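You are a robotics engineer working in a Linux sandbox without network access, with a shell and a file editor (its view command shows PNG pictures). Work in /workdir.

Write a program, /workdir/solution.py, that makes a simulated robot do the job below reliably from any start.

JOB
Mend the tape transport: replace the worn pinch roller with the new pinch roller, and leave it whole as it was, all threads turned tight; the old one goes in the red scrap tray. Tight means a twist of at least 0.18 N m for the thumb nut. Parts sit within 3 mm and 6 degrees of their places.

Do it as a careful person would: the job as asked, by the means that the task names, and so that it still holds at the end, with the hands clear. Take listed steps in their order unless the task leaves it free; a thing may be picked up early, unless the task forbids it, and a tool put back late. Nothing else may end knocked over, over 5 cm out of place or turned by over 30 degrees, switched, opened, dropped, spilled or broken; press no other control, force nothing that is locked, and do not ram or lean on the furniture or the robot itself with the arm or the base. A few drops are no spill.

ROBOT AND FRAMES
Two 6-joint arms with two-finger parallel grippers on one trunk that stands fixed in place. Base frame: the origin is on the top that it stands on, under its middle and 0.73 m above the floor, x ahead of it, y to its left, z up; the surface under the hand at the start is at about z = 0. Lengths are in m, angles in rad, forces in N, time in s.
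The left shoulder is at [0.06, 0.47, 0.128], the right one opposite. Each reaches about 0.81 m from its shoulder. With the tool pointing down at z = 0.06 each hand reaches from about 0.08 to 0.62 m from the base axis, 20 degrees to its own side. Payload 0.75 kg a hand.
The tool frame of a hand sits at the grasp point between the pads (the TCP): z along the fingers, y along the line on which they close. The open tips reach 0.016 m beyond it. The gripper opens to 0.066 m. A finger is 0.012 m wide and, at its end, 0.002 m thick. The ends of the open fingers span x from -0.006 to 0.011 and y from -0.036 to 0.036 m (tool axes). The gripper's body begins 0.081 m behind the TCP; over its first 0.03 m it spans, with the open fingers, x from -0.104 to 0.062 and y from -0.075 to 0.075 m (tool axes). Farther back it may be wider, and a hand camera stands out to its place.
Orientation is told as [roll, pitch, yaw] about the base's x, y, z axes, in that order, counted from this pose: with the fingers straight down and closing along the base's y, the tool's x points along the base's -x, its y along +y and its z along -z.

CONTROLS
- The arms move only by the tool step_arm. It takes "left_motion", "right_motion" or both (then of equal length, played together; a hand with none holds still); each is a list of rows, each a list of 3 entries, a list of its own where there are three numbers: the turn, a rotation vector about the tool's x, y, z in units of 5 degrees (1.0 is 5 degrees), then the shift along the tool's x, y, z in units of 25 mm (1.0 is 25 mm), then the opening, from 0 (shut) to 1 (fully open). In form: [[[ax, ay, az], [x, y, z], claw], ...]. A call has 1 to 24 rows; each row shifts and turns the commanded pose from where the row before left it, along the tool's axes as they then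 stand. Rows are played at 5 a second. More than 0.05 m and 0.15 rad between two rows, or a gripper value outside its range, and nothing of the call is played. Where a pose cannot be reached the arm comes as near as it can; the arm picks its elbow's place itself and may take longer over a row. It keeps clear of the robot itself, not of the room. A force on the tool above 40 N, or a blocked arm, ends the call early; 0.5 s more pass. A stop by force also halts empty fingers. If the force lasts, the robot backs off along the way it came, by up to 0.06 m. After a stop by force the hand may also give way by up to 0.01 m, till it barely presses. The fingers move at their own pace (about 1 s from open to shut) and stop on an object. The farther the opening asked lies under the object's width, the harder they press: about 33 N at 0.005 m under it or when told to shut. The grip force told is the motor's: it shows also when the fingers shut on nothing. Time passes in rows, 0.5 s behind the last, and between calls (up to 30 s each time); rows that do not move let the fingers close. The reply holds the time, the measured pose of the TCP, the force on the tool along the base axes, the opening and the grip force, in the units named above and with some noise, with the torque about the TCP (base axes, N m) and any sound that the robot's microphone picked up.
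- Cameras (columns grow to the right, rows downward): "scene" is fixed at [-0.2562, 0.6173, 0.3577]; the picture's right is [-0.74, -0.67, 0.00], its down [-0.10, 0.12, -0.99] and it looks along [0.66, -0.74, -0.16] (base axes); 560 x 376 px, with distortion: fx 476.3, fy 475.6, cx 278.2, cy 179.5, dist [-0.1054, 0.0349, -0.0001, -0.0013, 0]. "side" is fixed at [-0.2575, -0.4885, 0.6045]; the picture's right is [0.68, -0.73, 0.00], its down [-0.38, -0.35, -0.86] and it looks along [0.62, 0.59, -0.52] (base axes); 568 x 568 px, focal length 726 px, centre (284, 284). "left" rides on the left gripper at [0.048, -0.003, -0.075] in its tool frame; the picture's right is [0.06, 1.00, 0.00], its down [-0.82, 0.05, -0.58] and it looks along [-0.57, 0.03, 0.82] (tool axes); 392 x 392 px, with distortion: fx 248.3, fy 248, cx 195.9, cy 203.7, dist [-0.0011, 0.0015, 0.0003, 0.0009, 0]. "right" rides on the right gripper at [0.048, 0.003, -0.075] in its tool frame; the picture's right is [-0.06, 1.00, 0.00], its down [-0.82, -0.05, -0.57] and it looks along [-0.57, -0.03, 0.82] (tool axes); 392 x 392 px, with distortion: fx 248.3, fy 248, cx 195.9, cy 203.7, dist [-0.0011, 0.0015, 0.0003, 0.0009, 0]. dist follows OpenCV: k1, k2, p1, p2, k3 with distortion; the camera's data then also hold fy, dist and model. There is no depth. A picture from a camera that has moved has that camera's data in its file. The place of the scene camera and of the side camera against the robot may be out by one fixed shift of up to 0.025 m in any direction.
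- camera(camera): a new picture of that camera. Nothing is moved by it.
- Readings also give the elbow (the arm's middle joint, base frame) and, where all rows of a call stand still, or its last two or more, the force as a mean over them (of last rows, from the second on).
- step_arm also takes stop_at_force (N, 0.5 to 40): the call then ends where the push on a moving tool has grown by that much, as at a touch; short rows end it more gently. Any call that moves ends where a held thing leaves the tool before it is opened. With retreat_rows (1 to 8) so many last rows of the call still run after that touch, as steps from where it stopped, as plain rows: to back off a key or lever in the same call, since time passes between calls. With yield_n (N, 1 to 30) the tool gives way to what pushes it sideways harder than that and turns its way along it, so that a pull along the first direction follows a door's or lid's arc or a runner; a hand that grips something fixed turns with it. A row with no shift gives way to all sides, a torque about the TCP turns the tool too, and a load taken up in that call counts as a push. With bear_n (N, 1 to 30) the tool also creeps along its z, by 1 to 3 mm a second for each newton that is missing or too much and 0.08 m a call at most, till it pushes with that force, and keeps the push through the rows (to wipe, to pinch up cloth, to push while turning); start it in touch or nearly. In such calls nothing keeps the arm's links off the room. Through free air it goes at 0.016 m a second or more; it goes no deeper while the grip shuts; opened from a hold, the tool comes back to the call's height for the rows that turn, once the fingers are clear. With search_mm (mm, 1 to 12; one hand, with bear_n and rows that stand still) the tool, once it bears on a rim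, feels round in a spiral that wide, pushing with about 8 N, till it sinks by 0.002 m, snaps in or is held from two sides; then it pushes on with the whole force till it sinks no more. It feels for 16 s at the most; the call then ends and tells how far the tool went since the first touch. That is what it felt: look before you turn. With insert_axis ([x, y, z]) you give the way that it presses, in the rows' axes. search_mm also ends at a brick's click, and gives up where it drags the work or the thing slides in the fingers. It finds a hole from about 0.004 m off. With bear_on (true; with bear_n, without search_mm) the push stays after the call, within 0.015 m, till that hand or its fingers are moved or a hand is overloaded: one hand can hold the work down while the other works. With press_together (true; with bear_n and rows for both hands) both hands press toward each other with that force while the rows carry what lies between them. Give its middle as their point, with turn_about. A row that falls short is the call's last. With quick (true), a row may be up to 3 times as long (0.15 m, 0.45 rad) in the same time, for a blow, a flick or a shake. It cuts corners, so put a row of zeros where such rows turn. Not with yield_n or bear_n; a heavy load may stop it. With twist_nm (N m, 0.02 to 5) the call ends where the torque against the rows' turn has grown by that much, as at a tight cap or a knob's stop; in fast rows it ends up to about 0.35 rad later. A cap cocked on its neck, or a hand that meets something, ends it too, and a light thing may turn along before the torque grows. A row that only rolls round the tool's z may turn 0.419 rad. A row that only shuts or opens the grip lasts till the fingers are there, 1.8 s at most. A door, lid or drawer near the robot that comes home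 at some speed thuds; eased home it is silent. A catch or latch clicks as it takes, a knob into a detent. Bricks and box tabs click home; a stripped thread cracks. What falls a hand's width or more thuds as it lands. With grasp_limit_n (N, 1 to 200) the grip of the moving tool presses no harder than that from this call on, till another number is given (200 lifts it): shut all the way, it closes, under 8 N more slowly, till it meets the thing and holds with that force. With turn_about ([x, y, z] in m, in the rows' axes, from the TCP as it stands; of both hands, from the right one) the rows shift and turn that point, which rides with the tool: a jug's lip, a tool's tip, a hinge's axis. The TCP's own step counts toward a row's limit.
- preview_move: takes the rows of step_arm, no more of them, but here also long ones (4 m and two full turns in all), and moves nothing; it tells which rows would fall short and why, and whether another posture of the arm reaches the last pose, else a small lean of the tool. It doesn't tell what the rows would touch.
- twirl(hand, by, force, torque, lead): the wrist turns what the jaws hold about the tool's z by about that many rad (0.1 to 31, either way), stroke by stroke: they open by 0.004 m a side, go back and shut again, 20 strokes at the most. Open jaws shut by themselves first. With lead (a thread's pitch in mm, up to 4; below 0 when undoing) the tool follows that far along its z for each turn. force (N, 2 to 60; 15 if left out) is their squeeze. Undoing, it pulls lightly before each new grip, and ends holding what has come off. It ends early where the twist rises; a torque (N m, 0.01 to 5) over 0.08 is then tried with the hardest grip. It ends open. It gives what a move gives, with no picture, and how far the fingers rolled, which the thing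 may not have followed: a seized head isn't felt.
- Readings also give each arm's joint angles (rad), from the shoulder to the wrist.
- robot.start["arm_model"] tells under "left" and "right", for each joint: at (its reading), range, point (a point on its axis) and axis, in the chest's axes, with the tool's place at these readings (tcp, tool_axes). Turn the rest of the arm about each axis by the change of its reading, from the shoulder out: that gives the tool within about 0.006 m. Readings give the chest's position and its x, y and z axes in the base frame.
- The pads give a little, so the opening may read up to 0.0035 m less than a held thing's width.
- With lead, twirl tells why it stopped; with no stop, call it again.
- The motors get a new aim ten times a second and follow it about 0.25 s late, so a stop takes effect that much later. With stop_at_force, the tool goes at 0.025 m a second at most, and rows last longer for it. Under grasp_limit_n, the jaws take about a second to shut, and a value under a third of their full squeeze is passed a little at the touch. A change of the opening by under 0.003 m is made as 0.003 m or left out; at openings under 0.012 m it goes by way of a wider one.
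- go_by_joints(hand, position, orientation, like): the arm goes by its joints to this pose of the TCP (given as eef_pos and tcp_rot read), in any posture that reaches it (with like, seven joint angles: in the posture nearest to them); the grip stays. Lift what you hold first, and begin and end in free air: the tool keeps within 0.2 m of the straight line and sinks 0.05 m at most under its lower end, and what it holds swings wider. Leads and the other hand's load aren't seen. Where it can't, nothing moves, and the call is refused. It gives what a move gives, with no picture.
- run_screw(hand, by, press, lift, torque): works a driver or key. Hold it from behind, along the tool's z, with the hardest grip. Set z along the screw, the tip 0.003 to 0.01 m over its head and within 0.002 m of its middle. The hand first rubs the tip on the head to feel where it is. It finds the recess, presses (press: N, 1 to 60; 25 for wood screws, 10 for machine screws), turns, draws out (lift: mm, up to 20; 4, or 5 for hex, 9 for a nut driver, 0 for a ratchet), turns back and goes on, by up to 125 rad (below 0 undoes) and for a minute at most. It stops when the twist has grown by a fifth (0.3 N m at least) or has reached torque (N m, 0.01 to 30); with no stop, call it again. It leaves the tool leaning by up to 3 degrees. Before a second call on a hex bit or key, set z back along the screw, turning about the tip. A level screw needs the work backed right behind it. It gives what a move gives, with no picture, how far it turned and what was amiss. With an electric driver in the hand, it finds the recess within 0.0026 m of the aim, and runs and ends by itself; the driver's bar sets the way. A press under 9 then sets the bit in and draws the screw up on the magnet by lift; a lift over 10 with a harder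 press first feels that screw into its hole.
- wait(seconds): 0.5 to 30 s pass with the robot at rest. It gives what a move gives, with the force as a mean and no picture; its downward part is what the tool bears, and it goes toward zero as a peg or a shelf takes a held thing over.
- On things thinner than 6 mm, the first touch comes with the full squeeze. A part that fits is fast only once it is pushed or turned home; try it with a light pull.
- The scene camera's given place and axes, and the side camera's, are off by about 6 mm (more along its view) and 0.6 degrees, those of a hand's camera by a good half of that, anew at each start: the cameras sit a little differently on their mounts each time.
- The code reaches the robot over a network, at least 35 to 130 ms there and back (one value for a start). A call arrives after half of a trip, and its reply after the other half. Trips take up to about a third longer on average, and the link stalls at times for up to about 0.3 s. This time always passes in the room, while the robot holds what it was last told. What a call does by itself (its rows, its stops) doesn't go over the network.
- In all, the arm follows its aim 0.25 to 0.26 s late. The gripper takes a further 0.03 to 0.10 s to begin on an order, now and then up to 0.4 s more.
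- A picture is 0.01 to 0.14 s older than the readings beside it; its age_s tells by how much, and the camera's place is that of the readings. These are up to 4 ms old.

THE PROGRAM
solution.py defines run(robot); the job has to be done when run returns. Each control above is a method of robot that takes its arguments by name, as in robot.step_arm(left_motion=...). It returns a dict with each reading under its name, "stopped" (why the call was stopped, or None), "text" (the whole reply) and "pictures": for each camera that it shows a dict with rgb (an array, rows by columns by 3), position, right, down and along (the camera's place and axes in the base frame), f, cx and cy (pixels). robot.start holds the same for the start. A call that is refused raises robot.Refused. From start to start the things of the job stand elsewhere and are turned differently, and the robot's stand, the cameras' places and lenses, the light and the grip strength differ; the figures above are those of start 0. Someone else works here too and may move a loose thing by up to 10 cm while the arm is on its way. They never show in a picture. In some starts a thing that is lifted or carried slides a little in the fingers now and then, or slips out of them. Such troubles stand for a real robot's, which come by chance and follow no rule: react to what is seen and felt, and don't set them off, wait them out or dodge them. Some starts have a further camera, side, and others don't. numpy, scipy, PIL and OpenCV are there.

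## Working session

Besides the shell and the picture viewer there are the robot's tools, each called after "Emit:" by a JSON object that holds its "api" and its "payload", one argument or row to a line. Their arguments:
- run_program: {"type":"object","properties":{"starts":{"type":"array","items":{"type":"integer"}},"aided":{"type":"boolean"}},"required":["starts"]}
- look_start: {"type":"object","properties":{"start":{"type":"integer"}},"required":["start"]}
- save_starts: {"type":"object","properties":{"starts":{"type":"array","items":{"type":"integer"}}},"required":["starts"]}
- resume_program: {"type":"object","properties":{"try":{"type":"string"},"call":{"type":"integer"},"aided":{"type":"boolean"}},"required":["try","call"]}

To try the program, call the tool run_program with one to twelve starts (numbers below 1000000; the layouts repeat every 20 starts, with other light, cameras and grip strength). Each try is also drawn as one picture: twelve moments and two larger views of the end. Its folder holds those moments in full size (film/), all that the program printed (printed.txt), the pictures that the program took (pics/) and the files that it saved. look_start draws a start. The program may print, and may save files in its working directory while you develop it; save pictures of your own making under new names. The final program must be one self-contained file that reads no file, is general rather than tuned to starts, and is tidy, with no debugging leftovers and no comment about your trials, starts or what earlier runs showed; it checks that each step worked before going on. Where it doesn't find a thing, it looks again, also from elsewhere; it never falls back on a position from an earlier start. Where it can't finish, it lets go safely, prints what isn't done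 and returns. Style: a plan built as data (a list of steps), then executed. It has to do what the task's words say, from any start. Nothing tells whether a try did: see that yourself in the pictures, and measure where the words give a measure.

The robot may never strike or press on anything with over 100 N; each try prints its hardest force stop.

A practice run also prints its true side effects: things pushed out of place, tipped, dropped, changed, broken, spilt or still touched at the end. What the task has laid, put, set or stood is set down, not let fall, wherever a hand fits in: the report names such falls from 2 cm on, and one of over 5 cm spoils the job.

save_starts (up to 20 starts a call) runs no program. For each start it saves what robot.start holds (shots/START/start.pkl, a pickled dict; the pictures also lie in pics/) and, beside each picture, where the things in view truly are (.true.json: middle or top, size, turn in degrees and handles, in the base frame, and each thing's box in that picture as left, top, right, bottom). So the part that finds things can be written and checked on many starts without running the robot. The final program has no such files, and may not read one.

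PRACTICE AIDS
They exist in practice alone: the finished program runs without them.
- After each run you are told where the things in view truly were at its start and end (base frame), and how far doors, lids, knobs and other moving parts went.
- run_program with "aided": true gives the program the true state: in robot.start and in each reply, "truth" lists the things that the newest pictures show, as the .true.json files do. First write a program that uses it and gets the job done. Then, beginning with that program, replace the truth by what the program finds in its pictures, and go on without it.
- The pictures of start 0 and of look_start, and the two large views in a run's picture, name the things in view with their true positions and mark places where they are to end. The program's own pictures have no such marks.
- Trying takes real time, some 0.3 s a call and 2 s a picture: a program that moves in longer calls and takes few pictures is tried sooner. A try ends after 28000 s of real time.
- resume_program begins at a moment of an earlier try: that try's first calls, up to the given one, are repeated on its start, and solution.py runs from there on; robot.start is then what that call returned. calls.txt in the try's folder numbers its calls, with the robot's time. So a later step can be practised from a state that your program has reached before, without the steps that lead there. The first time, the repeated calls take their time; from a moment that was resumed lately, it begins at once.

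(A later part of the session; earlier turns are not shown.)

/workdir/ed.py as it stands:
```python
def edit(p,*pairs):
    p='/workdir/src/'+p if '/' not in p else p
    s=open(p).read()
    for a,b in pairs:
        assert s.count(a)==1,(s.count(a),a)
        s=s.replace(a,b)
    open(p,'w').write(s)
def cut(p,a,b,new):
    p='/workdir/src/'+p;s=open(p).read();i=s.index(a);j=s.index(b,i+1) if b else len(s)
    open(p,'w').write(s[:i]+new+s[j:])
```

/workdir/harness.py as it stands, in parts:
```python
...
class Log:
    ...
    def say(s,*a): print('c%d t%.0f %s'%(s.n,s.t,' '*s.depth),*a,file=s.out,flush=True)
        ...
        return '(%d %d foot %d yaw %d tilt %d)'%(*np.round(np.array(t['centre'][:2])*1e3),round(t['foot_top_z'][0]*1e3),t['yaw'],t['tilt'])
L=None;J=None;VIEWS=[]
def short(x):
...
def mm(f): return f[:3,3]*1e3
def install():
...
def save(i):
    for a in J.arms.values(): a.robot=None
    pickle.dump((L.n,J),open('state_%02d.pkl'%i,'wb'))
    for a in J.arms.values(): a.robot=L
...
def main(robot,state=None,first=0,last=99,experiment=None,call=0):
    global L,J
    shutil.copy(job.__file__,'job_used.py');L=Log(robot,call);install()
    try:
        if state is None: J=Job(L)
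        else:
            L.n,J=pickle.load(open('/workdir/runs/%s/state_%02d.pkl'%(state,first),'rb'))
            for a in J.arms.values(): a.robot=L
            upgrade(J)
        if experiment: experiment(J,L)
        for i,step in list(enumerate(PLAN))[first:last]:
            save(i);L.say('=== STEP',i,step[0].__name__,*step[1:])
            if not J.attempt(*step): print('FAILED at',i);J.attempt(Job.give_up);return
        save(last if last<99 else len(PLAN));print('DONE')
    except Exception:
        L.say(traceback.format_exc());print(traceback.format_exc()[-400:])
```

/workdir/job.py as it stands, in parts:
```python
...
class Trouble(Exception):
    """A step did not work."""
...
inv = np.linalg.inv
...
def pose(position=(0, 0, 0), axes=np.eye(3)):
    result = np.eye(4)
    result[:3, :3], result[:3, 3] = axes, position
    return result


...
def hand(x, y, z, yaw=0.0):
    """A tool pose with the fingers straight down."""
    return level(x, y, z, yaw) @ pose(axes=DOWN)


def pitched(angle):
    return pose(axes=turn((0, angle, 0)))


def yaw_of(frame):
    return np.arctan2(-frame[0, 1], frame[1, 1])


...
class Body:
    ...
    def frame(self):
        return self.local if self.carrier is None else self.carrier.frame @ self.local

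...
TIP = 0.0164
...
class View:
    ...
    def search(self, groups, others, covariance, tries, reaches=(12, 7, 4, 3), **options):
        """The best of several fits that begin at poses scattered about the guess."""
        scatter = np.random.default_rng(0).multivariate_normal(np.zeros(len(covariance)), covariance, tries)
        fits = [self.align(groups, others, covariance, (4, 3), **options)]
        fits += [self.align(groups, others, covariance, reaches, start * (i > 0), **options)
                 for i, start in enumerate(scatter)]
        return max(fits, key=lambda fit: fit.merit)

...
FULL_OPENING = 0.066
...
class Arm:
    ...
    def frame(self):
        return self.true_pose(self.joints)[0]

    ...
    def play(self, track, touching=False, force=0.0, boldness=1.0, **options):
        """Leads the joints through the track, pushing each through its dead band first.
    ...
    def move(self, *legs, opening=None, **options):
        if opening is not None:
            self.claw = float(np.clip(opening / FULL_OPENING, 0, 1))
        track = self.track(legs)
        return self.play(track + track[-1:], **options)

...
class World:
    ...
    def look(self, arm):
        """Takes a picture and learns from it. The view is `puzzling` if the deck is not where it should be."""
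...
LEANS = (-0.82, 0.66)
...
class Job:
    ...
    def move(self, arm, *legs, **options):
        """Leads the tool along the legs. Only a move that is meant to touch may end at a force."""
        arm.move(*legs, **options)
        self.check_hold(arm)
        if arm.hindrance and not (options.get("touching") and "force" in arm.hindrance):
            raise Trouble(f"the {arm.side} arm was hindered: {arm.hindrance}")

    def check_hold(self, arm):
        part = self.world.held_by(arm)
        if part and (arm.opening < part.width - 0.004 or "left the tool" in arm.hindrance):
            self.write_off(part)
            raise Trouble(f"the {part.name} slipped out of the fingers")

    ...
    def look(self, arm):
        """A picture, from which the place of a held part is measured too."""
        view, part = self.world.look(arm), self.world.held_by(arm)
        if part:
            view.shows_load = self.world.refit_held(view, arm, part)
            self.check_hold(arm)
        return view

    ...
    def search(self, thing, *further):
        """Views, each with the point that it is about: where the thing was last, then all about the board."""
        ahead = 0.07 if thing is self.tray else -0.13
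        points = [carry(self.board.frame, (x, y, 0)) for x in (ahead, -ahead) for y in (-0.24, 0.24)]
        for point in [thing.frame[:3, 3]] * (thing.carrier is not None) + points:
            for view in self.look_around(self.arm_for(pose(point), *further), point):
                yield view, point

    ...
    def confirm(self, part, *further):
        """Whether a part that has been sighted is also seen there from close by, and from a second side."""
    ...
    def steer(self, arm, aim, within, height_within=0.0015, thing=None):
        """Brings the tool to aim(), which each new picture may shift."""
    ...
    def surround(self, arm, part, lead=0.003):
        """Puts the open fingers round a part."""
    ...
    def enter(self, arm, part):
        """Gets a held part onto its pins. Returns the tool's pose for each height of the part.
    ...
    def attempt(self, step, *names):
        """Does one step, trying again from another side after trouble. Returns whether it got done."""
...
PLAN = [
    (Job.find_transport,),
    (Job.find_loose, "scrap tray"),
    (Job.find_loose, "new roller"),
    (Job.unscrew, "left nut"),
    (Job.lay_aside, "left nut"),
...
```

```bash
cd /workdir; cat > inject.py <<'EOF'
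"""practice experiments: lets go of a part after a lift, to try the program's own recovery"""
import os,re,numpy as np,harness as H
from job import *
def drops(plan):
    "plan: {(step,name):(dx,dy,dz,lean)}"
    old=Job.lift
    def lift(self,arm,part,*a):
        old(self,arm,part,*a);key=(H.STEP,part.name)
        if key in plan:
            dx,dy,dz,lean=plan.pop(key);H.L.say('INJECT drop',part.name,dx,dy,dz,lean)
            self.move(arm,(pose((dx,dy,dz))@arm.frame@pitched(lean),.08))
            arm.play([arm.joints,min(FULL_OPENING,part.width+.008),arm.joints,0.],touching=True)
            if arm.opening>part.width-.004: arm.play([0.],touching=True)
            self.check_hold(arm)
    Job.lift=lift
def grips(series):
    old=Job.take;done=[]
    def take(self,arm,part):
        if part.name=='cap' and not done:
            done.append(1);self.surround(arm,part);yaw=yaw_of(arm.frame)
            for tips,lead,side in series:
                goal=lambda:hand(*(part.frame[:3,3]+(0,0,tips*1e-3+TIP)),yaw)@pose((-lead*1e-3,side*1e-3,0))
                self.steer(arm,goal,.0007,.0006,part);H.L.say('INJECT grip',tips,lead,side,H.mm(inv(arm.frame)@part.frame))
                arm.play([0.,arm.joints,arm.joints],touching=True)
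                if abs(arm.opening-part.width)>.002: raise Trouble('ejected')
                self.world.look(arm);arm.play([arm.joints,part.span],touching=True)
        old(self,arm,part)
    Job.take=take
def start(): return int(re.search(r'start(\d+)',os.getcwd()).group(1))
def r015(J,L):
    s=start()
    D={21:{(13,'cap'):(-.01,0,.05,.6),(17,'right spacer'):(0,0,.05,.6),(22,'left nut'):(0,0,.07,.6)},
       22:{(12,'new roller'):(0,0,.05,.6),(16,'shield'):(0,0,.04,0),(19,'cover'):(0,0,.04,0),(20,'right nut'):(0,0,.05,-.7)},
       23:{(3,'left nut'):(.006,.005,.02,0),(8,'left spacer'):(-.008,0,.01,0),(13,'cap'):(-.01,0,.07,-.7)},
       37:{(7,'cover'):(.005,0,.005,0),(10,'shield'):(-.005,0,.005,0),(15,'worn roller'):(0,0,.05,.6)},
       38:{(11,'worn roller'):(-.01,0,.02,0),(22,'left nut'):(0,0,.09,0)},
       31:{(5,'right nut'):(-.03,0,.03,0),(9,'right spacer'):(-.04,0,.02,0),(18,'left spacer'):(0,0,.1,0)}}
    if s in D: drops(D[s])
    if s==26: grips([(t,3,0) for t in(1.5,2.5,3.5,4.5,5.5,6.5,7.5)])
    if s==28: grips([(2.5,3,2),(2.5,3,-3),(2.5,1,0),(2.5,5,0),(2.5,-1,0),(2.5,7,0),(2.5,-3,0),(2.5,9,0)])
EOF
python3 - <<'EOF'
from ed import *
edit('/workdir/harness.py',("    global L,J\n","    global L,J,STEP\n"),("            save(i);L.say","            STEP=i;save(i);L.say"),("L=None;J=None;","L=None;J=None;STEP=-1;"))
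EOF
cat > solution.py <<'EOF'
import sys
sys.path.insert(0,'/workdir')
import harness,inject
def run(robot): harness.main(robot,experiment=inject.r015)
EOF
cat > /tmp/ti.py <<'EOF'
import sys,os;n=sys.argv[1];first=int(sys.argv[2]);sys.argv=['x'];sys.path.insert(0,'/workdir')
from sim import *
import __main__;__main__.Sim=Sim
import harness as H,inject
os.makedirs('/tmp/x_start'+n,exist_ok=True);os.chdir('/tmp/x_start'+n)
S,J=pickle.load(open('/tmp/sim0_%d.pkl'%first,'rb'))
H.L=H.Log(S,0,"l.txt");H.J=J;H.install();[setattr(a,"robot",H.L) for a in J.arms.values()];inject.r015(J,H.L);H.STEP=first
print(J.attempt(*PLAN[first]))
EOF
export OMP_NUM_THREADS=1; python3 /tmp/ti.py 26 13 | tail -4 | cut -c1-100 & python3 /tmp/ti.py 21 13 | tail -12| cut -c1-100; wait; grep INJECT /tmp/x_start2*/l.txt | head -4
```

```text
   sim t=415 took cap [ 2.9  0.  19.3]
   sim t=421 left cap fall 95.7 mm off pin 148.2 [ 0.2 -0.   0.1]
   sim t=421 lies cap 0
put_on cap: the cap slipped out of the fingers
put_on cap: the cap is not where it was
put_on cap: the cap is not where it was
put_on cap: the cap is not where it was
put_on cap: the cap is not where it was
put_on cap: the cap is not where it was
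False
put_on cap: the cap is not where it was
put_on cap: the cap is not where it was
put_on cap: the cap is not where it was
False
/tmp/x_start21/l.txt:c9 t417     INJECT drop cap -0.01 0 0.05 0.6
/tmp/x_start26/l.txt:c8 t414    INJECT grip 1.5 3 0 [ 3.1 -0.  18. ]
```

```bash
cd /workdir; grep -v " look " /tmp/x_start21/l.txt | sed 's/  */ /g' | cut -c1-150 | sed -n 10,48p; grep -v " look " /tmp/x_start26/l.txt | sed 's/  */ /g' | cut -c1-150 | sed -n 8,22p
```

```text
c7 t415 touch True tool [-125.2 -90. 44.7] F 0.6 0.3 -0.3 open 23.0
c7 t415 lift L cap False
c9 t417 held cap True sup 0.98/51 local [ 3.1 -0. 18.8] tilt 0.2 at [-128.1 -90. 50.6] 0.1 open 23.0 -
c9 t417 INJECT drop cap -0.01 0 0.05 0.6
c11 t422 touch True tool [-135. -90. 119.6] F 0.6 0.3 -0.3 open 0.0
c11 t422 write_off cap
c11 t422 TROUBLE the cap slipped out of the fingers
c11 t422 recover .
c12 t423 touch True tool [-135. -90. 119.6] F 0.6 0.3 -0.3 open 12.0
c14 t426 spot cap
c14 t426 look_closely L cap
c17 t433 accept cap False [(0.66, 47), (0.67, 40), (0.63, 45)] [186.9 -0.1 8.8] up 1.00 board -
c19 t435 accept cap True [(0.77, 55), (0.76, 54), (0.75, 53)] [188. -3. 37.1] up -0.00 board -
c19 t435 confirm cap
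c19 t435 look_closely L cap
c21 t438 accept cap False [(0.74, 55), (0.69, 49), (0.67, 47)] [188. -3. 37.1] up -0.00 board -
c21 t438 accept cap True [(0.77, 55), (0.76, 54), (0.75, 53)] [188.2 0.1 20.7] up -0.06 board -
c21 t438 confirm cap
c21 t438 look_closely L cap
c23 t439 accept cap False [(0.65, 46), (0.6, 42), (0.62, 33)] [188.2 0.1 20.7] up -0.06 board -
c25 t442 accept cap True [(0.76, 61), (0.76, 61), (0.78, 56)] [187.4 0.2 24.9] up 1.00 board -
c25 t442 confirm cap
c25 t442 look_closely L cap
c27 t446 accept cap False [(0.55, 39), (0.55, 28), (0.52, 41)] [187.4 0.2 24.9] up 1.00 board -
c27 t446 accept cap True [(0.76, 61), (0.76, 61), (0.78, 56)] [320.5 55.4 73. ] up -0.00 board -
c27 t446 confirm cap
c27 t446 look_closely L cap
c29 t450 accept cap False [(0.65, 30), (0.63, 29), (0.61, 28)] [320.5 55.4 73. ] up -0.00 board -
c32 t460 accept cap True [(0.79, 56), (0.79, 56), (0.75, 53)] [272.3 -23.6 74.7] up -0.06 board -
c32 t460 confirm cap
c32 t460 look_closely L cap
c35 t470 accept cap False [(0.6, 32), (0.6, 32), (0.66, 35)] [272.3 -23.6 74.7] up -0.06 board -
c35 t470 accept cap True [(0.79, 56), (0.79, 56), (0.75, 53)] [272.4 -22.2 57.4] up -0.06 board -
c35 t470 confirm cap
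c35 t470 look_closely L cap
c37 t471 accept cap False [(0.6, 32), (0.52, 23), (0.52, 23)] [272.4 -22.3 57.4] up -0.06 board -
c39 t474 accept cap True [(0.73, 52), (0.71, 51), (0.69, 49)] [301.9 -21.6 56.3] up -0.09 board -
c39 t474 confirm cap
c39 t474 look_closely L cap
c7 t413 accept cap True [(0.99, 79)] [206.7 -0.1 25.5] up 1.00 board -
c8 t414 INJECT grip 1.5 3 0 [ 3.1 -0. 18. ]
c9 t416 touch True tool [-125.1 -90. 43.8] F 0.6 0.3 -0.3 open 23.0
c11 t418 touch True tool [-125. -90. 43.8] F 0.6 0.3 -0.3 open 36.0
c12 t418 accept cap False [(0.28, 22)] [206.7 -0.1 25.5] up 1.00 board -
c12 t418 accept cap False [(0.39, 29)] [206.7 -0.1 25.5] up 1.00 board -
c12 t418 TROUBLE the cap is not where it was
c12 t418 recover .
c13 t419 touch True tool [-125. -90. 43.7] F 0.6 0.3 -0.3 open 48.0
c15 t423 bring cap .
c15 t423 fetch cap .
c15 t423 spot cap .
c15 t423 look_closely L cap
c17 t427 accept cap False [(0.45, 36)] [206.8 -0.1 25.5] up 1.00 board -
c17 t427 accept cap False [(0.45, 36)] [206.8 -0.1 25.5] up 1.00 board -
```

Emit:
{"api": "run_program", "payload": {
  "starts": [20,21,22,23,26,28,29,31,33,36,37,38],
  "aided": true
}}

```text
start 20: the program ran to its end; ended at 1213 s after 841 calls; force stops 0; side effects: none; picture: runs/015_start20/film.png
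truly, at the start (base frame, m): tape guide middle [0.335, 0.172, 0.063], turned -90.0 degrees; tape guide middle [0.335, 0.008, 0.063], turned -90.0 degrees; new pinch roller middle [0.246, -0.205, 0.017], turned -21.0 degrees; roller cap middle [0.321, 0.062, 0.07], turned -90.0 degrees; head shield middle [0.335, 0.09, 0.088], turned -90.0 degrees; cover spacer middle [0.335, 0.008, 0.092], turned -90.0 degrees; head cover middle [0.335, 0.09, 0.105], turned -90.0 degrees; thumb nut middle [0.335, 0.172, 0.118], turned -90.0 degrees; thumb nut middle [0.335, 0.008, 0.118], turned -90.0 degrees; worn pinch roller middle [0.321, 0.062, 0.056], turned -90.0 degrees; scrap top [0.43, -0.175, 0.013], turned -90.0 degrees; tape transport middle [0.335, 0.09, 0.066], turned -90.0 degrees; tape transport work board middle [0.335, 0.09, 0.005], turned -90.0 degrees; red scrap tray middle [0.43, -0.175, 0.02], turned -90.0 degrees; tape transport leaflet middle [0.605, 0.09, 0.133], turned -90.0 degrees
truly, at the end (base frame, m): tape guide middle [0.335, 0.172, 0.063], turned -91.0 degrees; tape guide middle [0.334, 0.008, 0.063], turned -91.0 degrees; new pinch roller middle [0.32, 0.062, 0.056], turned -21.0 degrees; roller cap middle [0.32, 0.062, 0.07], turned -91.0 degrees; head shield middle [0.335, 0.089, 0.088], turned -91.0 degrees; cover spacer middle [0.333, 0.008, 0.092], turned -91.0 degrees; head cover middle [0.335, 0.089, 0.105], turned -90.0 degrees; thumb nut middle [0.21, 0.232, 0.023], turned 150.0 degrees; thumb nut middle [0.334, 0.008, 0.118], turned 180.0 degrees; worn pinch roller middle [0.43, -0.177, 0.021], turned -90.0 degrees; scrap top [0.43, -0.175, 0.013], turned -90.0 degrees; yellow choir t-shirt middle [0.28, -0.454, 0.033], its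 own corners (two of the hem, then the upper outer ends) [[0.214, -0.457, 0.002], [0.27, -0.459, 0.001], [0.308, -0.553, 0.001], [0.222, -0.376, 0.006]], the middle of its top edge [0.362, -0.46, 0.002], 20% lying open; red scrap tray middle [0.43, -0.175, 0.02], turned -90.0 degrees; tape transport middle [0.334, 0.09, 0.066], turned -91.0 degrees; tape transport work board middle [0.335, 0.09, 0.005], turned -90.0 degrees; orange record cloth middle [0.278, 0.613, 0.02], its own corners [[0.265, 0.605, 0.001], [0.205, 0.541, 0.006], [0.345, 0.55, 0.001], [0.32, 0.688, 0.001]], 29% lying open
start_nut left nut: the left nut slipped out of the fingers
start_nut left nut: the left nut is not where it was
start_nut left nut: the left nut is not where it was
start_nut left nut: the left nut is not where it was
start_nut left nut: the left nut is not where it was
start_nut left nut: the left nut is not where it was
FAILED at 22

start 21: the program ran to its end; ended at 870 s after 464 calls; force stops 0; side effects: none; picture: runs/015_start21/film.png
truly, at the start (base frame, m): tape guide middle [0.335, 0.172, 0.063], turned -90.0 degrees; tape guide middle [0.335, 0.008, 0.063], turned -90.0 degrees; new pinch roller middle [0.23, -0.085, 0.017], turned -164.0 degrees; roller cap middle [0.321, 0.062, 0.07], turned -90.0 degrees; head shield middle [0.335, 0.09, 0.088], turned -90.0 degrees; cover spacer middle [0.335, 0.008, 0.092], turned -90.0 degrees; head cover middle [0.335, 0.09, 0.105], turned -90.0 degrees; thumb nut middle [0.335, 0.172, 0.118], turned -90.0 degrees; thumb nut middle [0.335, 0.008, 0.118], turned -90.0 degrees; worn pinch roller middle [0.321, 0.062, 0.056], turned -90.0 degrees; scrap top [0.43, -0.175, 0.013], turned -90.0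 degrees; tape transport middle [0.335, 0.09, 0.066], turned -90.0 degrees; red scrap tray middle [0.43, -0.175, 0.02], turned -90.0 degrees; tape transport work board middle [0.335, 0.09, 0.005], turned -90.0 degrees; tape transport leaflet middle [0.605, 0.09, 0.133], turned -90.0 degrees; yellow choir t-shirt middle [0.28, -0.454, 0.033], its own corners (two of the hem, then the upper outer ends) [[0.214, -0.457, 0.002], [0.27, -0.459, 0.001], [0.308, -0.553, 0.001], [0.222, -0.376, 0.006]], the middle of its top edge [0.362, -0.46, 0.002], 20% lying open
truly, at the end (base frame, m): tape guide middle [0.335, 0.172, 0.063], turned -90.0 degrees; tape guide middle [0.334, 0.008, 0.063], turned -90.0 degrees; new pinch roller middle [0.32, 0.062, 0.056], turned -165.0 degrees; roller cap middle [0.208, 0.057, 0.021], turned 163.0 degrees; head shield middle [0.349, 0.281, 0.017], turned 0.0 degrees; cover spacer middle [0.207, 0.161, 0.016], turned -96.0 degrees; cover spacer middle [0.208, 0.11, 0.016], turned -90.0 degrees; head cover middle [0.351, 0.373, 0.015], turned 0.0 degrees; thumb nut middle [0.209, 0.221, 0.016], turned -58.0 degrees; thumb nut middle [0.208, 0.28, 0.016], turned -72.0 degrees; worn pinch roller middle [0.21, 0.001, 0.017], turned -90.0 degrees; scrap top [0.43, -0.175, 0.013], turned -90.0 degrees; yellow choir t-shirt middle [0.28, -0.454, 0.033], its own corners (two of the hem, then the upper outer ends) [[0.214, -0.457, 0.002], [0.27, -0.459, 0.001], [0.308, -0.553, 0.001], [0.222, -0.376, 0.006]], the middle of its top edge [0.362, -0.46, 0.002], 20% lying open; red scrap tray middle [0.43, -0.175, 0.02], turned -90.0 degrees; tape transport middle [0.335, 0.09, 0.066], turned -90.0 degrees; tape transport work board middle [0.335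, 0.09, 0.005], turned -90.0 degrees
put_on cap: the cap slipped out of the fingers
put_on cap: the cap is not where it was
put_on cap: the cap is not where it was
put_on cap: the cap is not where it was
put_on cap: the cap is not where it was
put_on cap: the cap is not where it was
FAILED at 13

start 22: the program ran to its end; ended at 1256 s after 870 calls; force stops 0; side effects: none; picture: runs/015_start22/film.png
truly, at the start (base frame, m): tape guide middle [0.335, 0.122, 0.063], turned -90.0 degrees; tape guide middle [0.335, -0.042, 0.063], turned -90.0 degrees; new pinch roller middle [0.259, -0.247, 0.017], turned -58.0 degrees; roller cap middle [0.321, 0.012, 0.07], turned -90.0 degrees; head shield middle [0.335, 0.04, 0.088], turned -90.0 degrees; cover spacer middle [0.335, -0.042, 0.092], turned -90.0 degrees; head cover middle [0.335, 0.04, 0.105], turned -90.0 degrees; thumb nut middle [0.335, 0.122, 0.118], turned -90.0 degrees; thumb nut middle [0.335, -0.042, 0.118], turned -90.0 degrees; worn pinch roller middle [0.321, 0.012, 0.056], turned -90.0 degrees; scrap top [0.43, -0.225, 0.013], turned -90.0 degrees; tape transport middle [0.335, 0.04, 0.066], turned -90.0 degrees; tape transport work board middle [0.335, 0.04, 0.005], turned -90.0 degrees; red scrap tray middle [0.43, -0.225, 0.02], turned -90.0 degrees; tape transport leaflet middle [0.605, 0.04, 0.133], turned -90.0 degrees; yellow choir t-shirt middle [0.28, -0.504, 0.033], its own corners (two of the hem, then the upper outer ends) [[0.214, -0.507, 0.002], [0.27, -0.509, 0.001], [0.308, -0.603, 0.001], [0.222, -0.426, 0.006]], the middle of its top edge [0.362, -0.51, 0.002], 20% lying open
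truly, at the end (base frame, m): tape guide middle [0.335, 0.122, 0.063], turned -90.0 degrees; tape guide middle [0.335, -0.042, 0.063], turned -90.0 degrees; new pinch roller middle [0.321, 0.013, 0.056], turned -87.0 degrees; roller cap middle [0.321, 0.012, 0.07], turned -98.0 degrees; head shield middle [0.335, 0.041, 0.089], turned -90.0 degrees; cover spacer middle [0.335, -0.041, 0.092], turned -90.0 degrees; head cover middle [0.335, 0.04, 0.105], turned -90.0 degrees; thumb nut middle [0.206, 0.22, 0.016], turned -102.0 degrees; thumb nut middle [0.205, -0.228, 0.023], turned -120.0 degrees; worn pinch roller middle [0.431, -0.225, 0.021], turned -89.0 degrees; scrap top [0.43, -0.225, 0.013], turned -90.0 degrees; yellow choir t-shirt middle [0.28, -0.504, 0.033], its own corners (two of the hem, then the upper outer ends) [[0.214, -0.507, 0.002], [0.27, -0.509, 0.001], [0.308, -0.603, 0.001], [0.222, -0.426, 0.006]], the middle of its top edge [0.362, -0.51, 0.002], 20% lying open; red scrap tray middle [0.43, -0.225, 0.02], turned -90.0 degrees; orange record cloth middle [0.278, 0.563, 0.02], its own corners [[0.265, 0.555, 0.001], [0.205, 0.491, 0.006], [0.345, 0.5, 0.001], [0.32, 0.638, 0.001]], 29% lying open; tape transport middle [0.335, 0.04, 0.066], turned -90.0 degrees; tape transport work board middle [0.335, 0.04, 0.005], turned -90.0 degrees
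put_on new roller: the new roller slipped out of the fingers
put_on shield: the shield is not where it was
put_on shield: the shield slipped out of the fingers
put_on shield: the shield is not where it was
put_on shield: the shield does not go on
put_on cover: the cover slipped out of the fingers
start_nut right nut: the right nut slipped out of the fingers
start_nut right nut: the right nut is not where it was
start_nut right nut: the right nut is not where it was
start_nut right nut: the right nut is not where it was
start_nut right nut: the right nut is not where it was
start_nut right nut: the right nut is not where it was
FAILED at 20

start 23: the program ran to its end; ended at 1722 s after 553 calls; force stops 0; side effects: none; picture: runs/015_start23/film.png
truly, at the start (base frame, m): tape guide middle [0.335, 0.172, 0.063], turned -90.0 degrees; tape guide middle [0.335, 0.008, 0.063], turned -90.0 degrees; new pinch roller middle [0.273, -0.177, 0.017], turned -34.0 degrees; roller cap middle [0.321, 0.062, 0.07], turned -90.0 degrees; head shield middle [0.335, 0.09, 0.088], turned -90.0 degrees; cover spacer middle [0.335, 0.008, 0.092], turned -90.0 degrees; head cover middle [0.335, 0.09, 0.105], turned -90.0 degrees; thumb nut middle [0.335, 0.172, 0.118], turned -90.0 degrees; thumb nut middle [0.335, 0.008, 0.118], turned -90.0 degrees; worn pinch roller middle [0.321, 0.062, 0.056], turned -90.0 degrees; scrap top [0.43, -0.175, 0.013], turned -90.0 degrees; tape transport middle [0.335, 0.09, 0.066], turned -90.0 degrees; tape transport work board middle [0.335, 0.09, 0.005], turned -90.0 degrees; red scrap tray middle [0.43, -0.175, 0.02], turned -90.0 degrees; tape transport leaflet middle [0.605, 0.09, 0.133], turned -90.0 degrees
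truly, at the end (base frame, m): tape guide middle [0.335, 0.172, 0.063], turned -90.0 degrees; tape guide middle [0.335, 0.008, 0.063], turned -90.0 degrees; new pinch roller middle [0.273, -0.177, 0.017], turned -34.0 degrees; roller cap middle [0.321, 0.062, 0.07], turned -90.0 degrees; head shield middle [0.335, 0.09, 0.089], turned -90.0 degrees; cover spacer middle [0.381, 0.264, 0.018], turned -164.0 degrees; cover spacer middle [0.335, 0.008, 0.092], turned -90.0 degrees; head cover middle [0.353, 0.374, 0.015], turned 180.0 degrees; thumb nut middle [0.425, 0.177, 0.023], turned 93.0 degrees; thumb nut middle [0.208, 0.219, 0.016], turned -90.0 degrees; worn pinch roller middle [0.321, 0.062, 0.056], turned -90.0 degrees; scrap top [0.43, -0.175, 0.013], turned -90.0 degrees; yellow choir t-shirt middle [0.28, -0.454, 0.033], its own corners (two of the hem, then the upper outer ends) [[0.214, -0.457, 0.002], [0.27, -0.459, 0.001], [0.308, -0.553, 0.001], [0.222, -0.376, 0.006]], the middle of its top edge [0.362, -0.46, 0.002], 20% lying open; red scrap tray middle [0.43, -0.175, 0.02], turned -90.0 degrees; tape transport middle [0.335, 0.09, 0.066], turned -90.0 degrees; tape transport work board middle [0.335, 0.09, 0.005], turned -90.0 degrees
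unscrew left nut: the left nut slipped out of the fingers
lay_aside left spacer: the left spacer slipped out of the fingers
lay_aside left spacer: the left spacer is not to be found
lay_aside left spacer: the left spacer is not to be found
lay_aside left spacer: the left spacer is not to be found
lay_aside left spacer: the left spacer is not to be found
lay_aside left spacer: the left spacer is not to be found
FAILED at 8

start 26: the program ran to its end; ended at 1296 s after 1052 calls; force stops 0; side effects: none; picture: runs/015_start26/film.png
truly, at the start (base frame, m): tape guide middle [0.335, 0.172, 0.063], turned -90.0 degrees; tape guide middle [0.335, 0.008, 0.063], turned -90.0 degrees; new pinch roller middle [0.274, -0.11, 0.017], turned -56.0 degrees; roller cap middle [0.321, 0.062, 0.07], turned -90.0 degrees; head shield middle [0.335, 0.09, 0.088], turned -90.0 degrees; cover spacer middle [0.335, 0.172, 0.092], turned -90.0 degrees; head cover middle [0.335, 0.09, 0.105], turned -90.0 degrees; thumb nut middle [0.335, 0.172, 0.118], turned -90.0 degrees; thumb nut middle [0.335, 0.008, 0.118], turned -90.0 degrees; worn pinch roller middle [0.321, 0.062, 0.056], turned -90.0 degrees; scrap top [0.43, -0.175, 0.013], turned -90.0 degrees; tape transport middle [0.335, 0.09, 0.066], turned -90.0 degrees; red scrap tray middle [0.43, -0.175, 0.02], turned -90.0 degrees; tape transport work board middle [0.335, 0.09, 0.005], turned -90.0 degrees; tape transport leaflet middle [0.609, 0.122, 0.133], turned -90.0 degrees; yellow choir t-shirt middle [0.28, -0.454, 0.033], its own corners (two of the hem, then the upper outer ends) [[0.214, -0.457, 0.002], [0.27, -0.459, 0.001], [0.308, -0.553, 0.001], [0.222, -0.376, 0.006]], the middle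 of its top edge [0.362, -0.46, 0.002], 20% lying open
truly, at the end (base frame, m): tape guide middle [0.334, 0.171, 0.063], turned -90.0 degrees; tape guide middle [0.335, 0.007, 0.063], turned -90.0 degrees; new pinch roller middle [0.321, 0.061, 0.056], turned -54.0 degrees; roller cap middle [0.32, 0.061, 0.07], turned -97.0 degrees; head shield middle [0.334, 0.09, 0.088], turned -90.0 degrees; cover spacer middle [0.334, 0.171, 0.092], turned -91.0 degrees; head cover middle [0.334, 0.089, 0.105], turned -90.0 degrees; thumb nut middle [0.334, 0.171, 0.118], turned -101.0 degrees; thumb nut middle [0.334, 0.007, 0.118], turned -122.0 degrees; worn pinch roller middle [0.432, -0.177, 0.021], turned -90.0 degrees; scrap top [0.431, -0.176, 0.013], turned -90.0 degrees; yellow choir t-shirt middle [0.28, -0.454, 0.033], its own corners (two of the hem, then the upper outer ends) [[0.214, -0.457, 0.002], [0.27, -0.459, 0.001], [0.308, -0.553, 0.001], [0.222, -0.376, 0.006]], the middle of its top edge [0.362, -0.46, 0.002], 20% lying open; red scrap tray middle [0.431, -0.176, 0.02], turned -90.0 degrees; tape transport middle [0.334, 0.089, 0.066], turned -90.0 degrees; tape transport work board middle [0.336, 0.089, 0.005], turned -90.0 degrees; tape transport leaflet middle [0.609, 0.122, 0.133], turned -90.0 degrees
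DONE

start 28: the program ran to its end; ended at 1117 s after 876 calls; force stops 0; side effects: none; picture: runs/015_start28/film.png
truly, at the start (base frame, m): tape guide middle [0.335, 0.058, 0.063], turned -90.0 degrees; new pinch roller middle [0.232, -0.111, 0.017], turned -5.0 degrees; roller cap middle [0.321, 0.112, 0.07], turned -90.0 degrees; head shield middle [0.335, 0.14, 0.088], turned -90.0 degrees; head cover middle [0.335, 0.14, 0.105], turned -90.0 degrees; thumb nut middle [0.335, 0.222, 0.118], turned -90.0 degrees; thumb nut middle [0.335, 0.058, 0.118], turned -90.0 degrees; worn pinch roller middle [0.321, 0.112, 0.056], turned -90.0 degrees; scrap top [0.43, -0.125, 0.013], turned -90.0 degrees; yellow choir t-shirt middle [0.28, -0.404, 0.033], its own corners (two of the hem, then the upper outer ends) [[0.214, -0.407, 0.002], [0.271, -0.409, 0.001], [0.308, -0.502, 0.001], [0.223, -0.326, 0.006]], the middle of its top edge [0.362, -0.41, 0.002], 20% lying open; tape transport middle [0.335, 0.14, 0.066], turned -90.0 degrees; tape transport work board middle [0.335, 0.14, 0.005], turned -90.0 degrees; tape transport leaflet middle [0.605, 0.14, 0.133], turned -90.0 degrees; plywood locker door middle [0.339, -0.885, 0.325], turned to 0.0 degrees (shut 0.0, open 85.0)
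truly, at the end (base frame, m): tape guide middle [0.332, 0.059, 0.063], turned -90.0 degrees; new pinch roller middle [0.317, 0.113, 0.056], turned -5.0 degrees; roller cap middle [0.318, 0.113, 0.07], turned -91.0 degrees; head shield middle [0.332, 0.14, 0.088], turned -90.0 degrees; head cover middle [0.331, 0.141, 0.105], turned -90.0 degrees; thumb nut middle [0.331, 0.223, 0.118], turned -91.0 degrees; thumb nut middle [0.332, 0.059, 0.118], turned -72.0 degrees; worn pinch roller middle [0.429, -0.126, 0.021], turned -96.0 degrees; scrap top [0.43, -0.125, 0.013], turned -90.0 degrees; yellow choir t-shirt middle [0.28, -0.404, 0.033], its own corners (two of the hem, then the upper outer ends) [[0.214, -0.407, 0.002], [0.271, -0.409, 0.001], [0.308, -0.502, 0.001], [0.223, -0.326, 0.006]], the middle of its top edge [0.362, -0.41, 0.002], 20% lying open; tape transport middle [0.331, 0.141, 0.066], turned -90.0 degrees; tape transport work board middle [0.335, 0.14, 0.005], turned -90.0 degrees; red scrap tray middle [0.43, -0.125, 0.02], turned -90.0 degrees; orange record cloth middle [0.278, 0.663, 0.02], its own corners [[0.265, 0.655, 0.001], [0.205, 0.591, 0.006], [0.345, 0.6, 0.001], [0.32, 0.738, 0.001]], 29% lying open; tape transport leaflet middle [0.605, 0.14, 0.133], turned -90.0 degrees
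truly, parts that move: plywood locker door turns from 0 (shut) to 85 (open) degrees: 0 at the start, 0 to 0 on the way, 0 at the end
DONE

start 29: the program ran to its end; ended at 1093 s after 749 calls; force stops 0; side effects: none; picture: runs/015_start29/film.png
truly, at the start (base frame, m): tape guide middle [0.335, 0.172, 0.063], turned -90.0 degrees; tape guide middle [0.335, 0.008, 0.063], turned -90.0 degrees; new pinch roller middle [0.244, -0.146, 0.017], turned 69.0 degrees; roller cap middle [0.321, 0.062, 0.07], turned -90.0 degrees; head shield middle [0.335, 0.09, 0.088], turned -90.0 degrees; cover spacer middle [0.335, 0.008, 0.092], turned -90.0 degrees; head cover middle [0.335, 0.09, 0.105], turned -90.0 degrees; thumb nut middle [0.335, 0.172, 0.118], turned -90.0 degrees; thumb nut middle [0.335, 0.008, 0.118], turned -90.0 degrees; worn pinch roller middle [0.321, 0.062, 0.056], turned -90.0 degrees; scrap top [0.43, -0.175, 0.013], turned -90.0 degrees; red scrap tray middle [0.43, -0.175, 0.02], turned -90.0 degrees; tape transport middle [0.335, 0.09, 0.066], turned -90.0 degrees; tape transport work board middle [0.335, 0.09, 0.005], turned -90.0 degrees; tape transport leaflet middle [0.605, 0.09, 0.133], turned -90.0 degrees; yellow choir t-shirt middle [0.28, -0.454, 0.033], its own corners (two of the hem, then the upper outer ends) [[0.214, -0.457, 0.002], [0.27, -0.459, 0.001], [0.308, -0.553, 0.001], [0.222, -0.376, 0.006]], the middle of its top edge [0.362, -0.46, 0.002], 20% lying open
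truly, at the end (base frame, m): tape guide middle [0.332, 0.173, 0.063], turned -90.0 degrees; new pinch roller middle [0.318, 0.063, 0.056], turned 70.0 degrees; head shield middle [0.333, 0.091, 0.088], turned -90.0 degrees; head cover middle [0.332, 0.092, 0.105], turned -90.0 degrees; thumb nut middle [0.332, 0.173, 0.118], turned -177.0 degrees; thumb nut middle [0.332, 0.009, 0.118], turned -120.0 degrees; worn pinch roller middle [0.43, -0.176, 0.021], turned -91.0 degrees; scrap top [0.429, -0.175, 0.013], turned -90.0 degrees; yellow choir t-shirt middle [0.28, -0.454, 0.033], its own corners (two of the hem, then the upper outer ends) [[0.214, -0.457, 0.002], [0.27, -0.459, 0.001], [0.308, -0.553, 0.001], [0.222, -0.376, 0.006]], the middle of its top edge [0.362, -0.46, 0.002], 20% lying open; red scrap tray middle [0.429, -0.175, 0.02], turned -90.0 degrees; tape transport middle [0.332, 0.091, 0.066], turned -90.0 degrees; tape transport work board middle [0.334, 0.09, 0.005], turned -90.0 degrees; orange record cloth middle [0.278, 0.613, 0.02], its own corners [[0.265, 0.605, 0.001], [0.205, 0.541, 0.006], [0.345, 0.55, 0.001], [0.32, 0.688, 0.001]], 29% lying open; tape transport leaflet middle [0.605, 0.09, 0.133], turned -90.0 degrees
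DONE

start 31: the program ran to its end; ended at 1368 s after 416 calls; force stops 5, the hardest at 41 N; side effects: none; picture: runs/015_start31/film.png
truly, at the start (base frame, m): tape guide middle [0.335, 0.272, 0.063], turned -90.0 degrees; tape guide middle [0.335, 0.108, 0.063], turned -90.0 degrees; new pinch roller middle [0.138, -0.001, 0.008], turned 106.0 degrees; roller cap middle [0.321, 0.162, 0.07], turned -90.0 degrees; head shield middle [0.335, 0.19, 0.088], turned -90.0 degrees; head cover middle [0.335, 0.19, 0.105], turned -90.0 degrees; thumb nut middle [0.335, 0.272, 0.118], turned -90.0 degrees; thumb nut middle [0.335, 0.108, 0.118], turned -90.0 degrees; worn pinch roller middle [0.321, 0.162, 0.056], turned -90.0 degrees; scrap top [0.43, -0.075, 0.013], turned -90.0 degrees; tape transport middle [0.335, 0.19, 0.066], turned -90.0 degrees; tape transport work board middle [0.335, 0.19, 0.005], turned -90.0 degrees; yellow choir t-shirt middle [0.28, -0.354, 0.033], its own corners (two of the hem, then the upper outer ends) [[0.214, -0.357, 0.002], [0.271, -0.359, 0.001], [0.308, -0.452, 0.001], [0.223, -0.276, 0.006]], the middle of its top edge [0.362, -0.36, 0.002], 20% lying open; tape transport leaflet middle [0.605, 0.19, 0.133], turned -90.0 degrees; plywood locker door middle [0.339, -0.835, 0.325], turned to 0.0 degrees (shut 0.0, open 85.0)
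truly, at the end (base frame, m): tape guide middle [0.338, 0.271, 0.063], turned -88.0 degrees; tape guide middle [0.343, 0.107, 0.063], turned -88.0 degrees; new pinch roller middle [0.138, -0.001, 0.008], turned 106.0 degrees; roller cap middle [0.327, 0.161, 0.07], turned -88.0 degrees; head shield middle [0.341, 0.189, 0.089], turned -88.0 degrees; cover spacer middle [0.343, 0.107, 0.092], turned -88.0 degrees; head cover middle [0.341, 0.19, 0.105], turned -88.0 degrees; thumb nut middle [0.21, 0.222, 0.016], turned -148.0 degrees; thumb nut middle [0.307, 0.098, 0.052], turned -173.0 degrees; worn pinch roller middle [0.327, 0.161, 0.056], turned -89.0 degrees; scrap top [0.432, -0.075, 0.013], turned -90.0 degrees; yellow choir t-shirt middle [0.28, -0.354, 0.033], its own corners (two of the hem, then the upper outer ends) [[0.214, -0.357, 0.002], [0.271, -0.359, 0.001], [0.308, -0.452, 0.001], [0.223, -0.276, 0.006]], the middle of its top edge [0.362, -0.36, 0.002], 20% lying open; tape transport middle [0.34, 0.189, 0.066], turned -88.0 degrees; tape transport work board middle [0.337, 0.19, 0.005], turned -90.0 degrees; red scrap tray middle [0.432, -0.075, 0.02], turned -90.0 degrees; tape transport leaflet middle [0.605, 0.19, 0.133], turned -90.0 degrees
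truly, parts that move: plywood locker door turns from 0 (shut) to 85 (open) degrees: 0 at the start, 0 to 0 on the way, 0 at the end
unscrew right nut: the right nut slipped out of the fingers
lay_aside right nut: the fingers missed the right nut
lay_aside right nut: the left arm was hindered: stopped in row 3 (left hand): the force on the tool passed its limit at 41 N (the readings are from after the stop); the commanded pose is now the measured one
lay_aside right nut: the fingers missed the right nut
lay_aside right nut: the right nut is not to be found
lay_aside right nut: the right nut is not to be found
lay_aside right nut: the fingers missed the right nut
FAILED at 6

start 33: the program ran to its end; ended at 1043 s after 738 calls; force stops 0; side effects: none; picture: runs/015_start33/film.png
truly, at the start (base frame, m): tape guide middle [0.335, 0.172, 0.063], turned -90.0 degrees; tape guide middle [0.335, 0.008, 0.063], turned -90.0 degrees; new pinch roller middle [0.141, -0.127, 0.008], turned 67.0 degrees; roller cap middle [0.321, 0.062, 0.07], turned -90.0 degrees; head shield middle [0.335, 0.09, 0.088], turned -90.0 degrees; head cover middle [0.335, 0.09, 0.105], turned -90.0 degrees; thumb nut middle [0.335, 0.172, 0.118], turned -90.0 degrees; thumb nut middle [0.335, 0.008, 0.118], turned -90.0 degrees; worn pinch roller middle [0.321, 0.062, 0.056], turned -90.0 degrees; scrap top [0.286, -0.186, 0.013], turned -91.0 degrees; tape transport middle [0.335, 0.09, 0.066], turned -90.0 degrees; tape transport work board middle [0.335, 0.09, 0.005], turned -90.0 degrees; red scrap tray middle [0.286, -0.186, 0.02], turned -91.0 degrees; tape transport leaflet middle [0.605, 0.052, 0.133], turned -90.0 degrees
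truly, at the end (base frame, m): tape guide middle [0.334, 0.172, 0.063], turned -90.0 degrees; tape guide middle [0.334, 0.008, 0.063], turned -90.0 degrees; new pinch roller middle [0.32, 0.061, 0.056], turned 68.0 degrees; roller cap middle [0.32, 0.062, 0.07], turned -92.0 degrees; head shield middle [0.335, 0.089, 0.088], turned -90.0 degrees; head cover middle [0.334, 0.091, 0.105], turned -90.0 degrees; thumb nut middle [0.334, 0.172, 0.118], turned -101.0 degrees; thumb nut middle [0.334, 0.008, 0.118], turned -75.0 degrees; worn pinch roller middle [0.286, -0.187, 0.021], turned -91.0 degrees; scrap top [0.287, -0.187, 0.013], turned -91.0 degrees; yellow choir t-shirt middle [0.28, -0.454, 0.033], its own corners (two of the hem, then the upper outer ends) [[0.214, -0.457, 0.002], [0.27, -0.459, 0.001], [0.308, -0.553, 0.001], [0.222, -0.376, 0.006]], the middle of its top edge [0.362, -0.46, 0.002], 20% lying open; red scrap tray middle [0.287, -0.187, 0.02], turned -91.0 degrees; tape transport middle [0.334, 0.09, 0.066], turned -90.0 degrees; tape transport work board middle [0.336, 0.089, 0.005], turned -90.0 degrees; orange record cloth middle [0.278, 0.613, 0.02], its own corners [[0.265, 0.605, 0.001], [0.205, 0.541, 0.006], [0.345, 0.55, 0.001], [0.32, 0.688, 0.001]], 29% lying open
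DONE

start 36: the program ran to its end; ended at 1053 s after 729 calls; force stops 0; side effects: none; picture: runs/015_start36/film.png
truly, at the start (base frame, m): tape guide middle [0.335, 0.172, 0.063], turned -90.0 degrees; tape guide middle [0.335, 0.008, 0.063], turned -90.0 degrees; new pinch roller middle [0.211, -0.123, 0.017], turned -77.0 degrees; roller cap middle [0.321, 0.062, 0.07], turned -90.0 degrees; head shield middle [0.335, 0.09, 0.088], turned -90.0 degrees; head cover middle [0.335, 0.09, 0.105], turned -90.0 degrees; thumb nut middle [0.335, 0.172, 0.118], turned -90.0 degrees; thumb nut middle [0.335, 0.008, 0.118], turned -90.0 degrees; worn pinch roller middle [0.321, 0.062, 0.056], turned -90.0 degrees; scrap top [0.352, -0.13, 0.013], turned 31.0 degrees; tape transport middle [0.335, 0.09, 0.066], turned -90.0 degrees; tape transport work board middle [0.335, 0.09, 0.005], turned -90.0 degrees; red scrap tray middle [0.352, -0.13, 0.02], turned 31.0 degrees; tape transport leaflet middle [0.605, 0.09, 0.133], turned -90.0 degrees; yellow choir t-shirt middle [0.28, -0.454, 0.033], its own corners (two of the hem, then the upper outer ends) [[0.214, -0.457, 0.002], [0.27, -0.459, 0.001], [0.308, -0.553, 0.001], [0.222, -0.376, 0.006]], the middle of its top edge [0.362, -0.46, 0.002], 20% lying open
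truly, at the end (base frame, m): tape guide middle [0.333, 0.173, 0.063], turned -90.0 degrees; tape guide middle [0.333, 0.009, 0.063], turned -90.0 degrees; new pinch roller middle [0.319, 0.062, 0.056], turned -75.0 degrees; roller cap middle [0.319, 0.063, 0.07], turned -111.0 degrees; head shield middle [0.333, 0.09, 0.088], turned -90.0 degrees; head cover middle [0.333, 0.091, 0.105], turned -90.0 degrees; thumb nut middle [0.333, 0.173, 0.118], turned -88.0 degrees; thumb nut middle [0.333, 0.009, 0.118], turned -163.0 degrees; worn pinch roller middle [0.354, -0.129, 0.021], turned -104.0 degrees; scrap top [0.352, -0.13, 0.013], turned 31.0 degrees; yellow choir t-shirt middle [0.28, -0.454, 0.033], its own corners (two of the hem, then the upper outer ends) [[0.214, -0.457, 0.002], [0.27, -0.459, 0.001], [0.308, -0.553, 0.001], [0.222, -0.376, 0.006]], the middle of its top edge [0.362, -0.46, 0.002], 20% lying open; red scrap tray middle [0.352, -0.13, 0.02], turned 31.0 degrees; tape transport middle [0.333, 0.091, 0.066], turned -90.0 degrees; tape transport work board middle [0.335, 0.09, 0.005], turned -90.0 degrees; orange record cloth middle [0.278, 0.613, 0.02], its own corners [[0.265, 0.605, 0.001], [0.205, 0.541, 0.006], [0.345, 0.55, 0.001], [0.32, 0.688, 0.001]], 29% lying open; tape transport leaflet middle [0.605, 0.09, 0.133], turned -90.0 degrees
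DONE

start 37: the program ran to its end; ended at 1150 s after 773 calls; force stops 20, the hardest at 57 N; side effects: none; picture: runs/015_start37/film.png
truly, at the start (base frame, m): tape guide middle [0.335, 0.172, 0.063], turned -90.0 degrees; tape guide middle [0.335, 0.008, 0.063], turned -90.0 degrees; new pinch roller middle [0.268, -0.105, 0.017], turned -17.0 degrees; roller cap middle [0.321, 0.062, 0.07], turned -90.0 degrees; head shield middle [0.335, 0.09, 0.088], turned -90.0 degrees; cover spacer middle [0.335, 0.172, 0.092], turned -90.0 degrees; head cover middle [0.335, 0.09, 0.105], turned -90.0 degrees; thumb nut middle [0.335, 0.172, 0.118], turned -90.0 degrees; thumb nut middle [0.335, 0.008, 0.118], turned -90.0 degrees; worn pinch roller middle [0.321, 0.062, 0.056], turned -90.0 degrees; scrap top [0.43, -0.175, 0.013], turned -90.0 degrees; tape transport middle [0.335, 0.09, 0.066], turned -90.0 degrees; red scrap tray middle [0.43, -0.175, 0.02], turned -90.0 degrees; tape transport work board middle [0.335, 0.09, 0.005], turned -90.0 degrees; tape transport leaflet middle [0.605, 0.09, 0.133], turned -90.0 degrees
truly, at the end (base frame, m): tape guide middle [0.334, 0.172, 0.063], turned -92.0 degrees; tape guide middle [0.334, 0.008, 0.063], turned -91.0 degrees; new pinch roller middle [0.32, 0.062, 0.056], turned -60.0 degrees; roller cap middle [0.32, 0.062, 0.07], turned -86.0 degrees; head shield middle [0.333, 0.091, 0.089], turned -90.0 degrees; cover spacer middle [0.334, 0.172, 0.092], turned -87.0 degrees; cover spacer middle [0.334, 0.008, 0.092], turned -107.0 degrees; head cover middle [0.437, 0.155, 0.015], turned -90.0 degrees; thumb nut middle [0.21, 0.22, 0.016], turned -88.0 degrees; thumb nut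 middle [0.205, 0.16, 0.016], turned -30.0 degrees; worn pinch roller middle [0.43, -0.176, 0.021], turned -103.0 degrees; scrap top [0.429, -0.175, 0.013], turned -90.0 degrees; yellow choir t-shirt middle [0.28, -0.454, 0.033], its own corners (two of the hem, then the upper outer ends) [[0.214, -0.457, 0.002], [0.27, -0.459, 0.001], [0.308, -0.553, 0.001], [0.222, -0.376, 0.006]], the middle of its top edge [0.362, -0.46, 0.002], 20% lying open; red scrap tray middle [0.429, -0.175, 0.02], turned -90.0 degrees; tape transport middle [0.334, 0.09, 0.066], turned -90.0 degrees; tape transport work board middle [0.334, 0.09, 0.005], turned -90.0 degrees
lay_aside cover: the cover slipped out of the fingers
lay_aside shield: the shield slipped out of the fingers
lay_aside shield: the left arm was hindered: stopped in row 4 (left hand): the force on the tool passed its limit at 41 N (the readings are from after the stop); the commanded pose is now the measured one
lay_aside shield: the fingers missed the shield
put_on new roller: the new roller is not where it was
put_on new roller: the new roller is not where it was
scrap worn roller: the worn roller slipped out of the fingers
put_on cover: the left arm was hindered: stopped in row 4 (left hand): the force on the tool passed its limit at 40 N (the readings are from after the stop); the commanded pose is now the measured one
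put_on cover: the left arm was hindered: stopped in row 3 (left hand): the force on the tool passed its limit at 57 N (the readings are from after the stop); the commanded pose is now the measured one
put_on cover: the fingers missed the cover
put_on cover: the left arm was hindered: stopped in row 4 (left hand): the force on the tool passed its limit at 44 N (the readings are from after the stop); the commanded pose is now the measured one
put_on cover: the left arm was hindered: stopped in row 7 (left hand): the force on the tool passed its limit at 47 N (the readings are from after the stop); the commanded pose is now the measured one
put_on cover: the left arm was hindered: stopped in row 3 (left hand): the force on the tool passed its limit at 44 N (the readings are from after the stop); the commanded pose is now the measured one
FAILED at 19

start 38: the program ran to its end; ended at 699 s after 345 calls; force stops 0; side effects: none; picture: runs/015_start38/film.png
truly, at the start (base frame, m): tape guide middle [0.335, 0.122, 0.063], turned -90.0 degrees; tape guide middle [0.335, -0.042, 0.063], turned -90.0 degrees; new pinch roller middle [0.166, -0.184, 0.014], turned -12.0 degrees; roller cap middle [0.321, 0.012, 0.07], turned -90.0 degrees; head shield middle [0.335, 0.04, 0.088], turned -90.0 degrees; cover spacer middle [0.335, -0.042, 0.092], turned -90.0 degrees; head cover middle [0.335, 0.04, 0.105], turned -90.0 degrees; thumb nut middle [0.335, 0.122, 0.118], turned -90.0 degrees; thumb nut middle [0.335, -0.042, 0.118], turned -90.0 degrees; worn pinch roller middle [0.321, 0.012, 0.056], turned -90.0 degrees; scrap top [0.293, -0.203, 0.013], turned -1.0 degrees; tape transport middle [0.335, 0.04, 0.066], turned -90.0 degrees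; red scrap tray middle [0.293, -0.203, 0.02], turned -1.0 degrees; tape transport work board middle [0.335, 0.04, 0.005], turned -90.0 degrees; tape transport leaflet middle [0.605, 0.04, 0.133], turned -90.0 degrees; yellow choir t-shirt middle [0.28, -0.504, 0.033], its own corners (two of the hem, then the upper outer ends) [[0.214, -0.507, 0.002], [0.27, -0.509, 0.001], [0.308, -0.603, 0.001], [0.222, -0.426, 0.006]], the middle of its top edge [0.362, -0.51, 0.002], 20% lying open
truly, at the end (base frame, m): tape guide middle [0.335, 0.122, 0.063], turned -90.0 degrees; tape guide middle [0.335, -0.042, 0.063], turned -90.0 degrees; new pinch roller middle [0.166, -0.184, 0.014], turned -13.0 degrees; roller cap middle [0.244, 0.034, 0.021], turned -89.0 degrees; head shield middle [0.35, 0.23, 0.017], turned 180.0 degrees; cover spacer middle [0.206, 0.281, 0.016], turned -90.0 degrees; cover spacer middle [0.207, -0.139, 0.016], turned -110.0 degrees; head cover middle [0.349, 0.325, 0.015], turned 180.0 degrees; thumb nut middle [0.208, 0.219, 0.016], turned -75.0 degrees; thumb nut middle [0.209, -0.239, 0.016], turned -163.0 degrees; worn pinch roller middle [0.272, 0.017, 0.053], turned -102.0 degrees; scrap top [0.293, -0.203, 0.013], turned -1.0 degrees; red scrap tray middle [0.293, -0.203, 0.02], turned -1.0 degrees; yellow choir t-shirt middle [0.28, -0.504, 0.033], its own corners (two of the hem, then the upper outer ends) [[0.214, -0.507, 0.002], [0.27, -0.509, 0.001], [0.308, -0.603, 0.001], [0.222, -0.426, 0.006]], the middle of its top edge [0.362, -0.51, 0.002], 20% lying open; orange record cloth middle [0.278, 0.563, 0.02], its own corners [[0.265, 0.555, 0.001], [0.205, 0.491, 0.006], [0.345, 0.5, 0.001], [0.32, 0.638, 0.001]], 29% lying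 open; tape transport middle [0.335, 0.04, 0.066], turned -90.0 degrees
pull_off worn roller cap: the worn roller slipped out of the fingers
pull_off worn roller cap: the cap is not where it was
pull_off worn roller cap: the cap is not where it was
pull_off worn roller cap: the cap is not where it was
pull_off worn roller cap: the cap is not where it was
pull_off worn roller cap: the cap is not where it was
FAILED at 11
```

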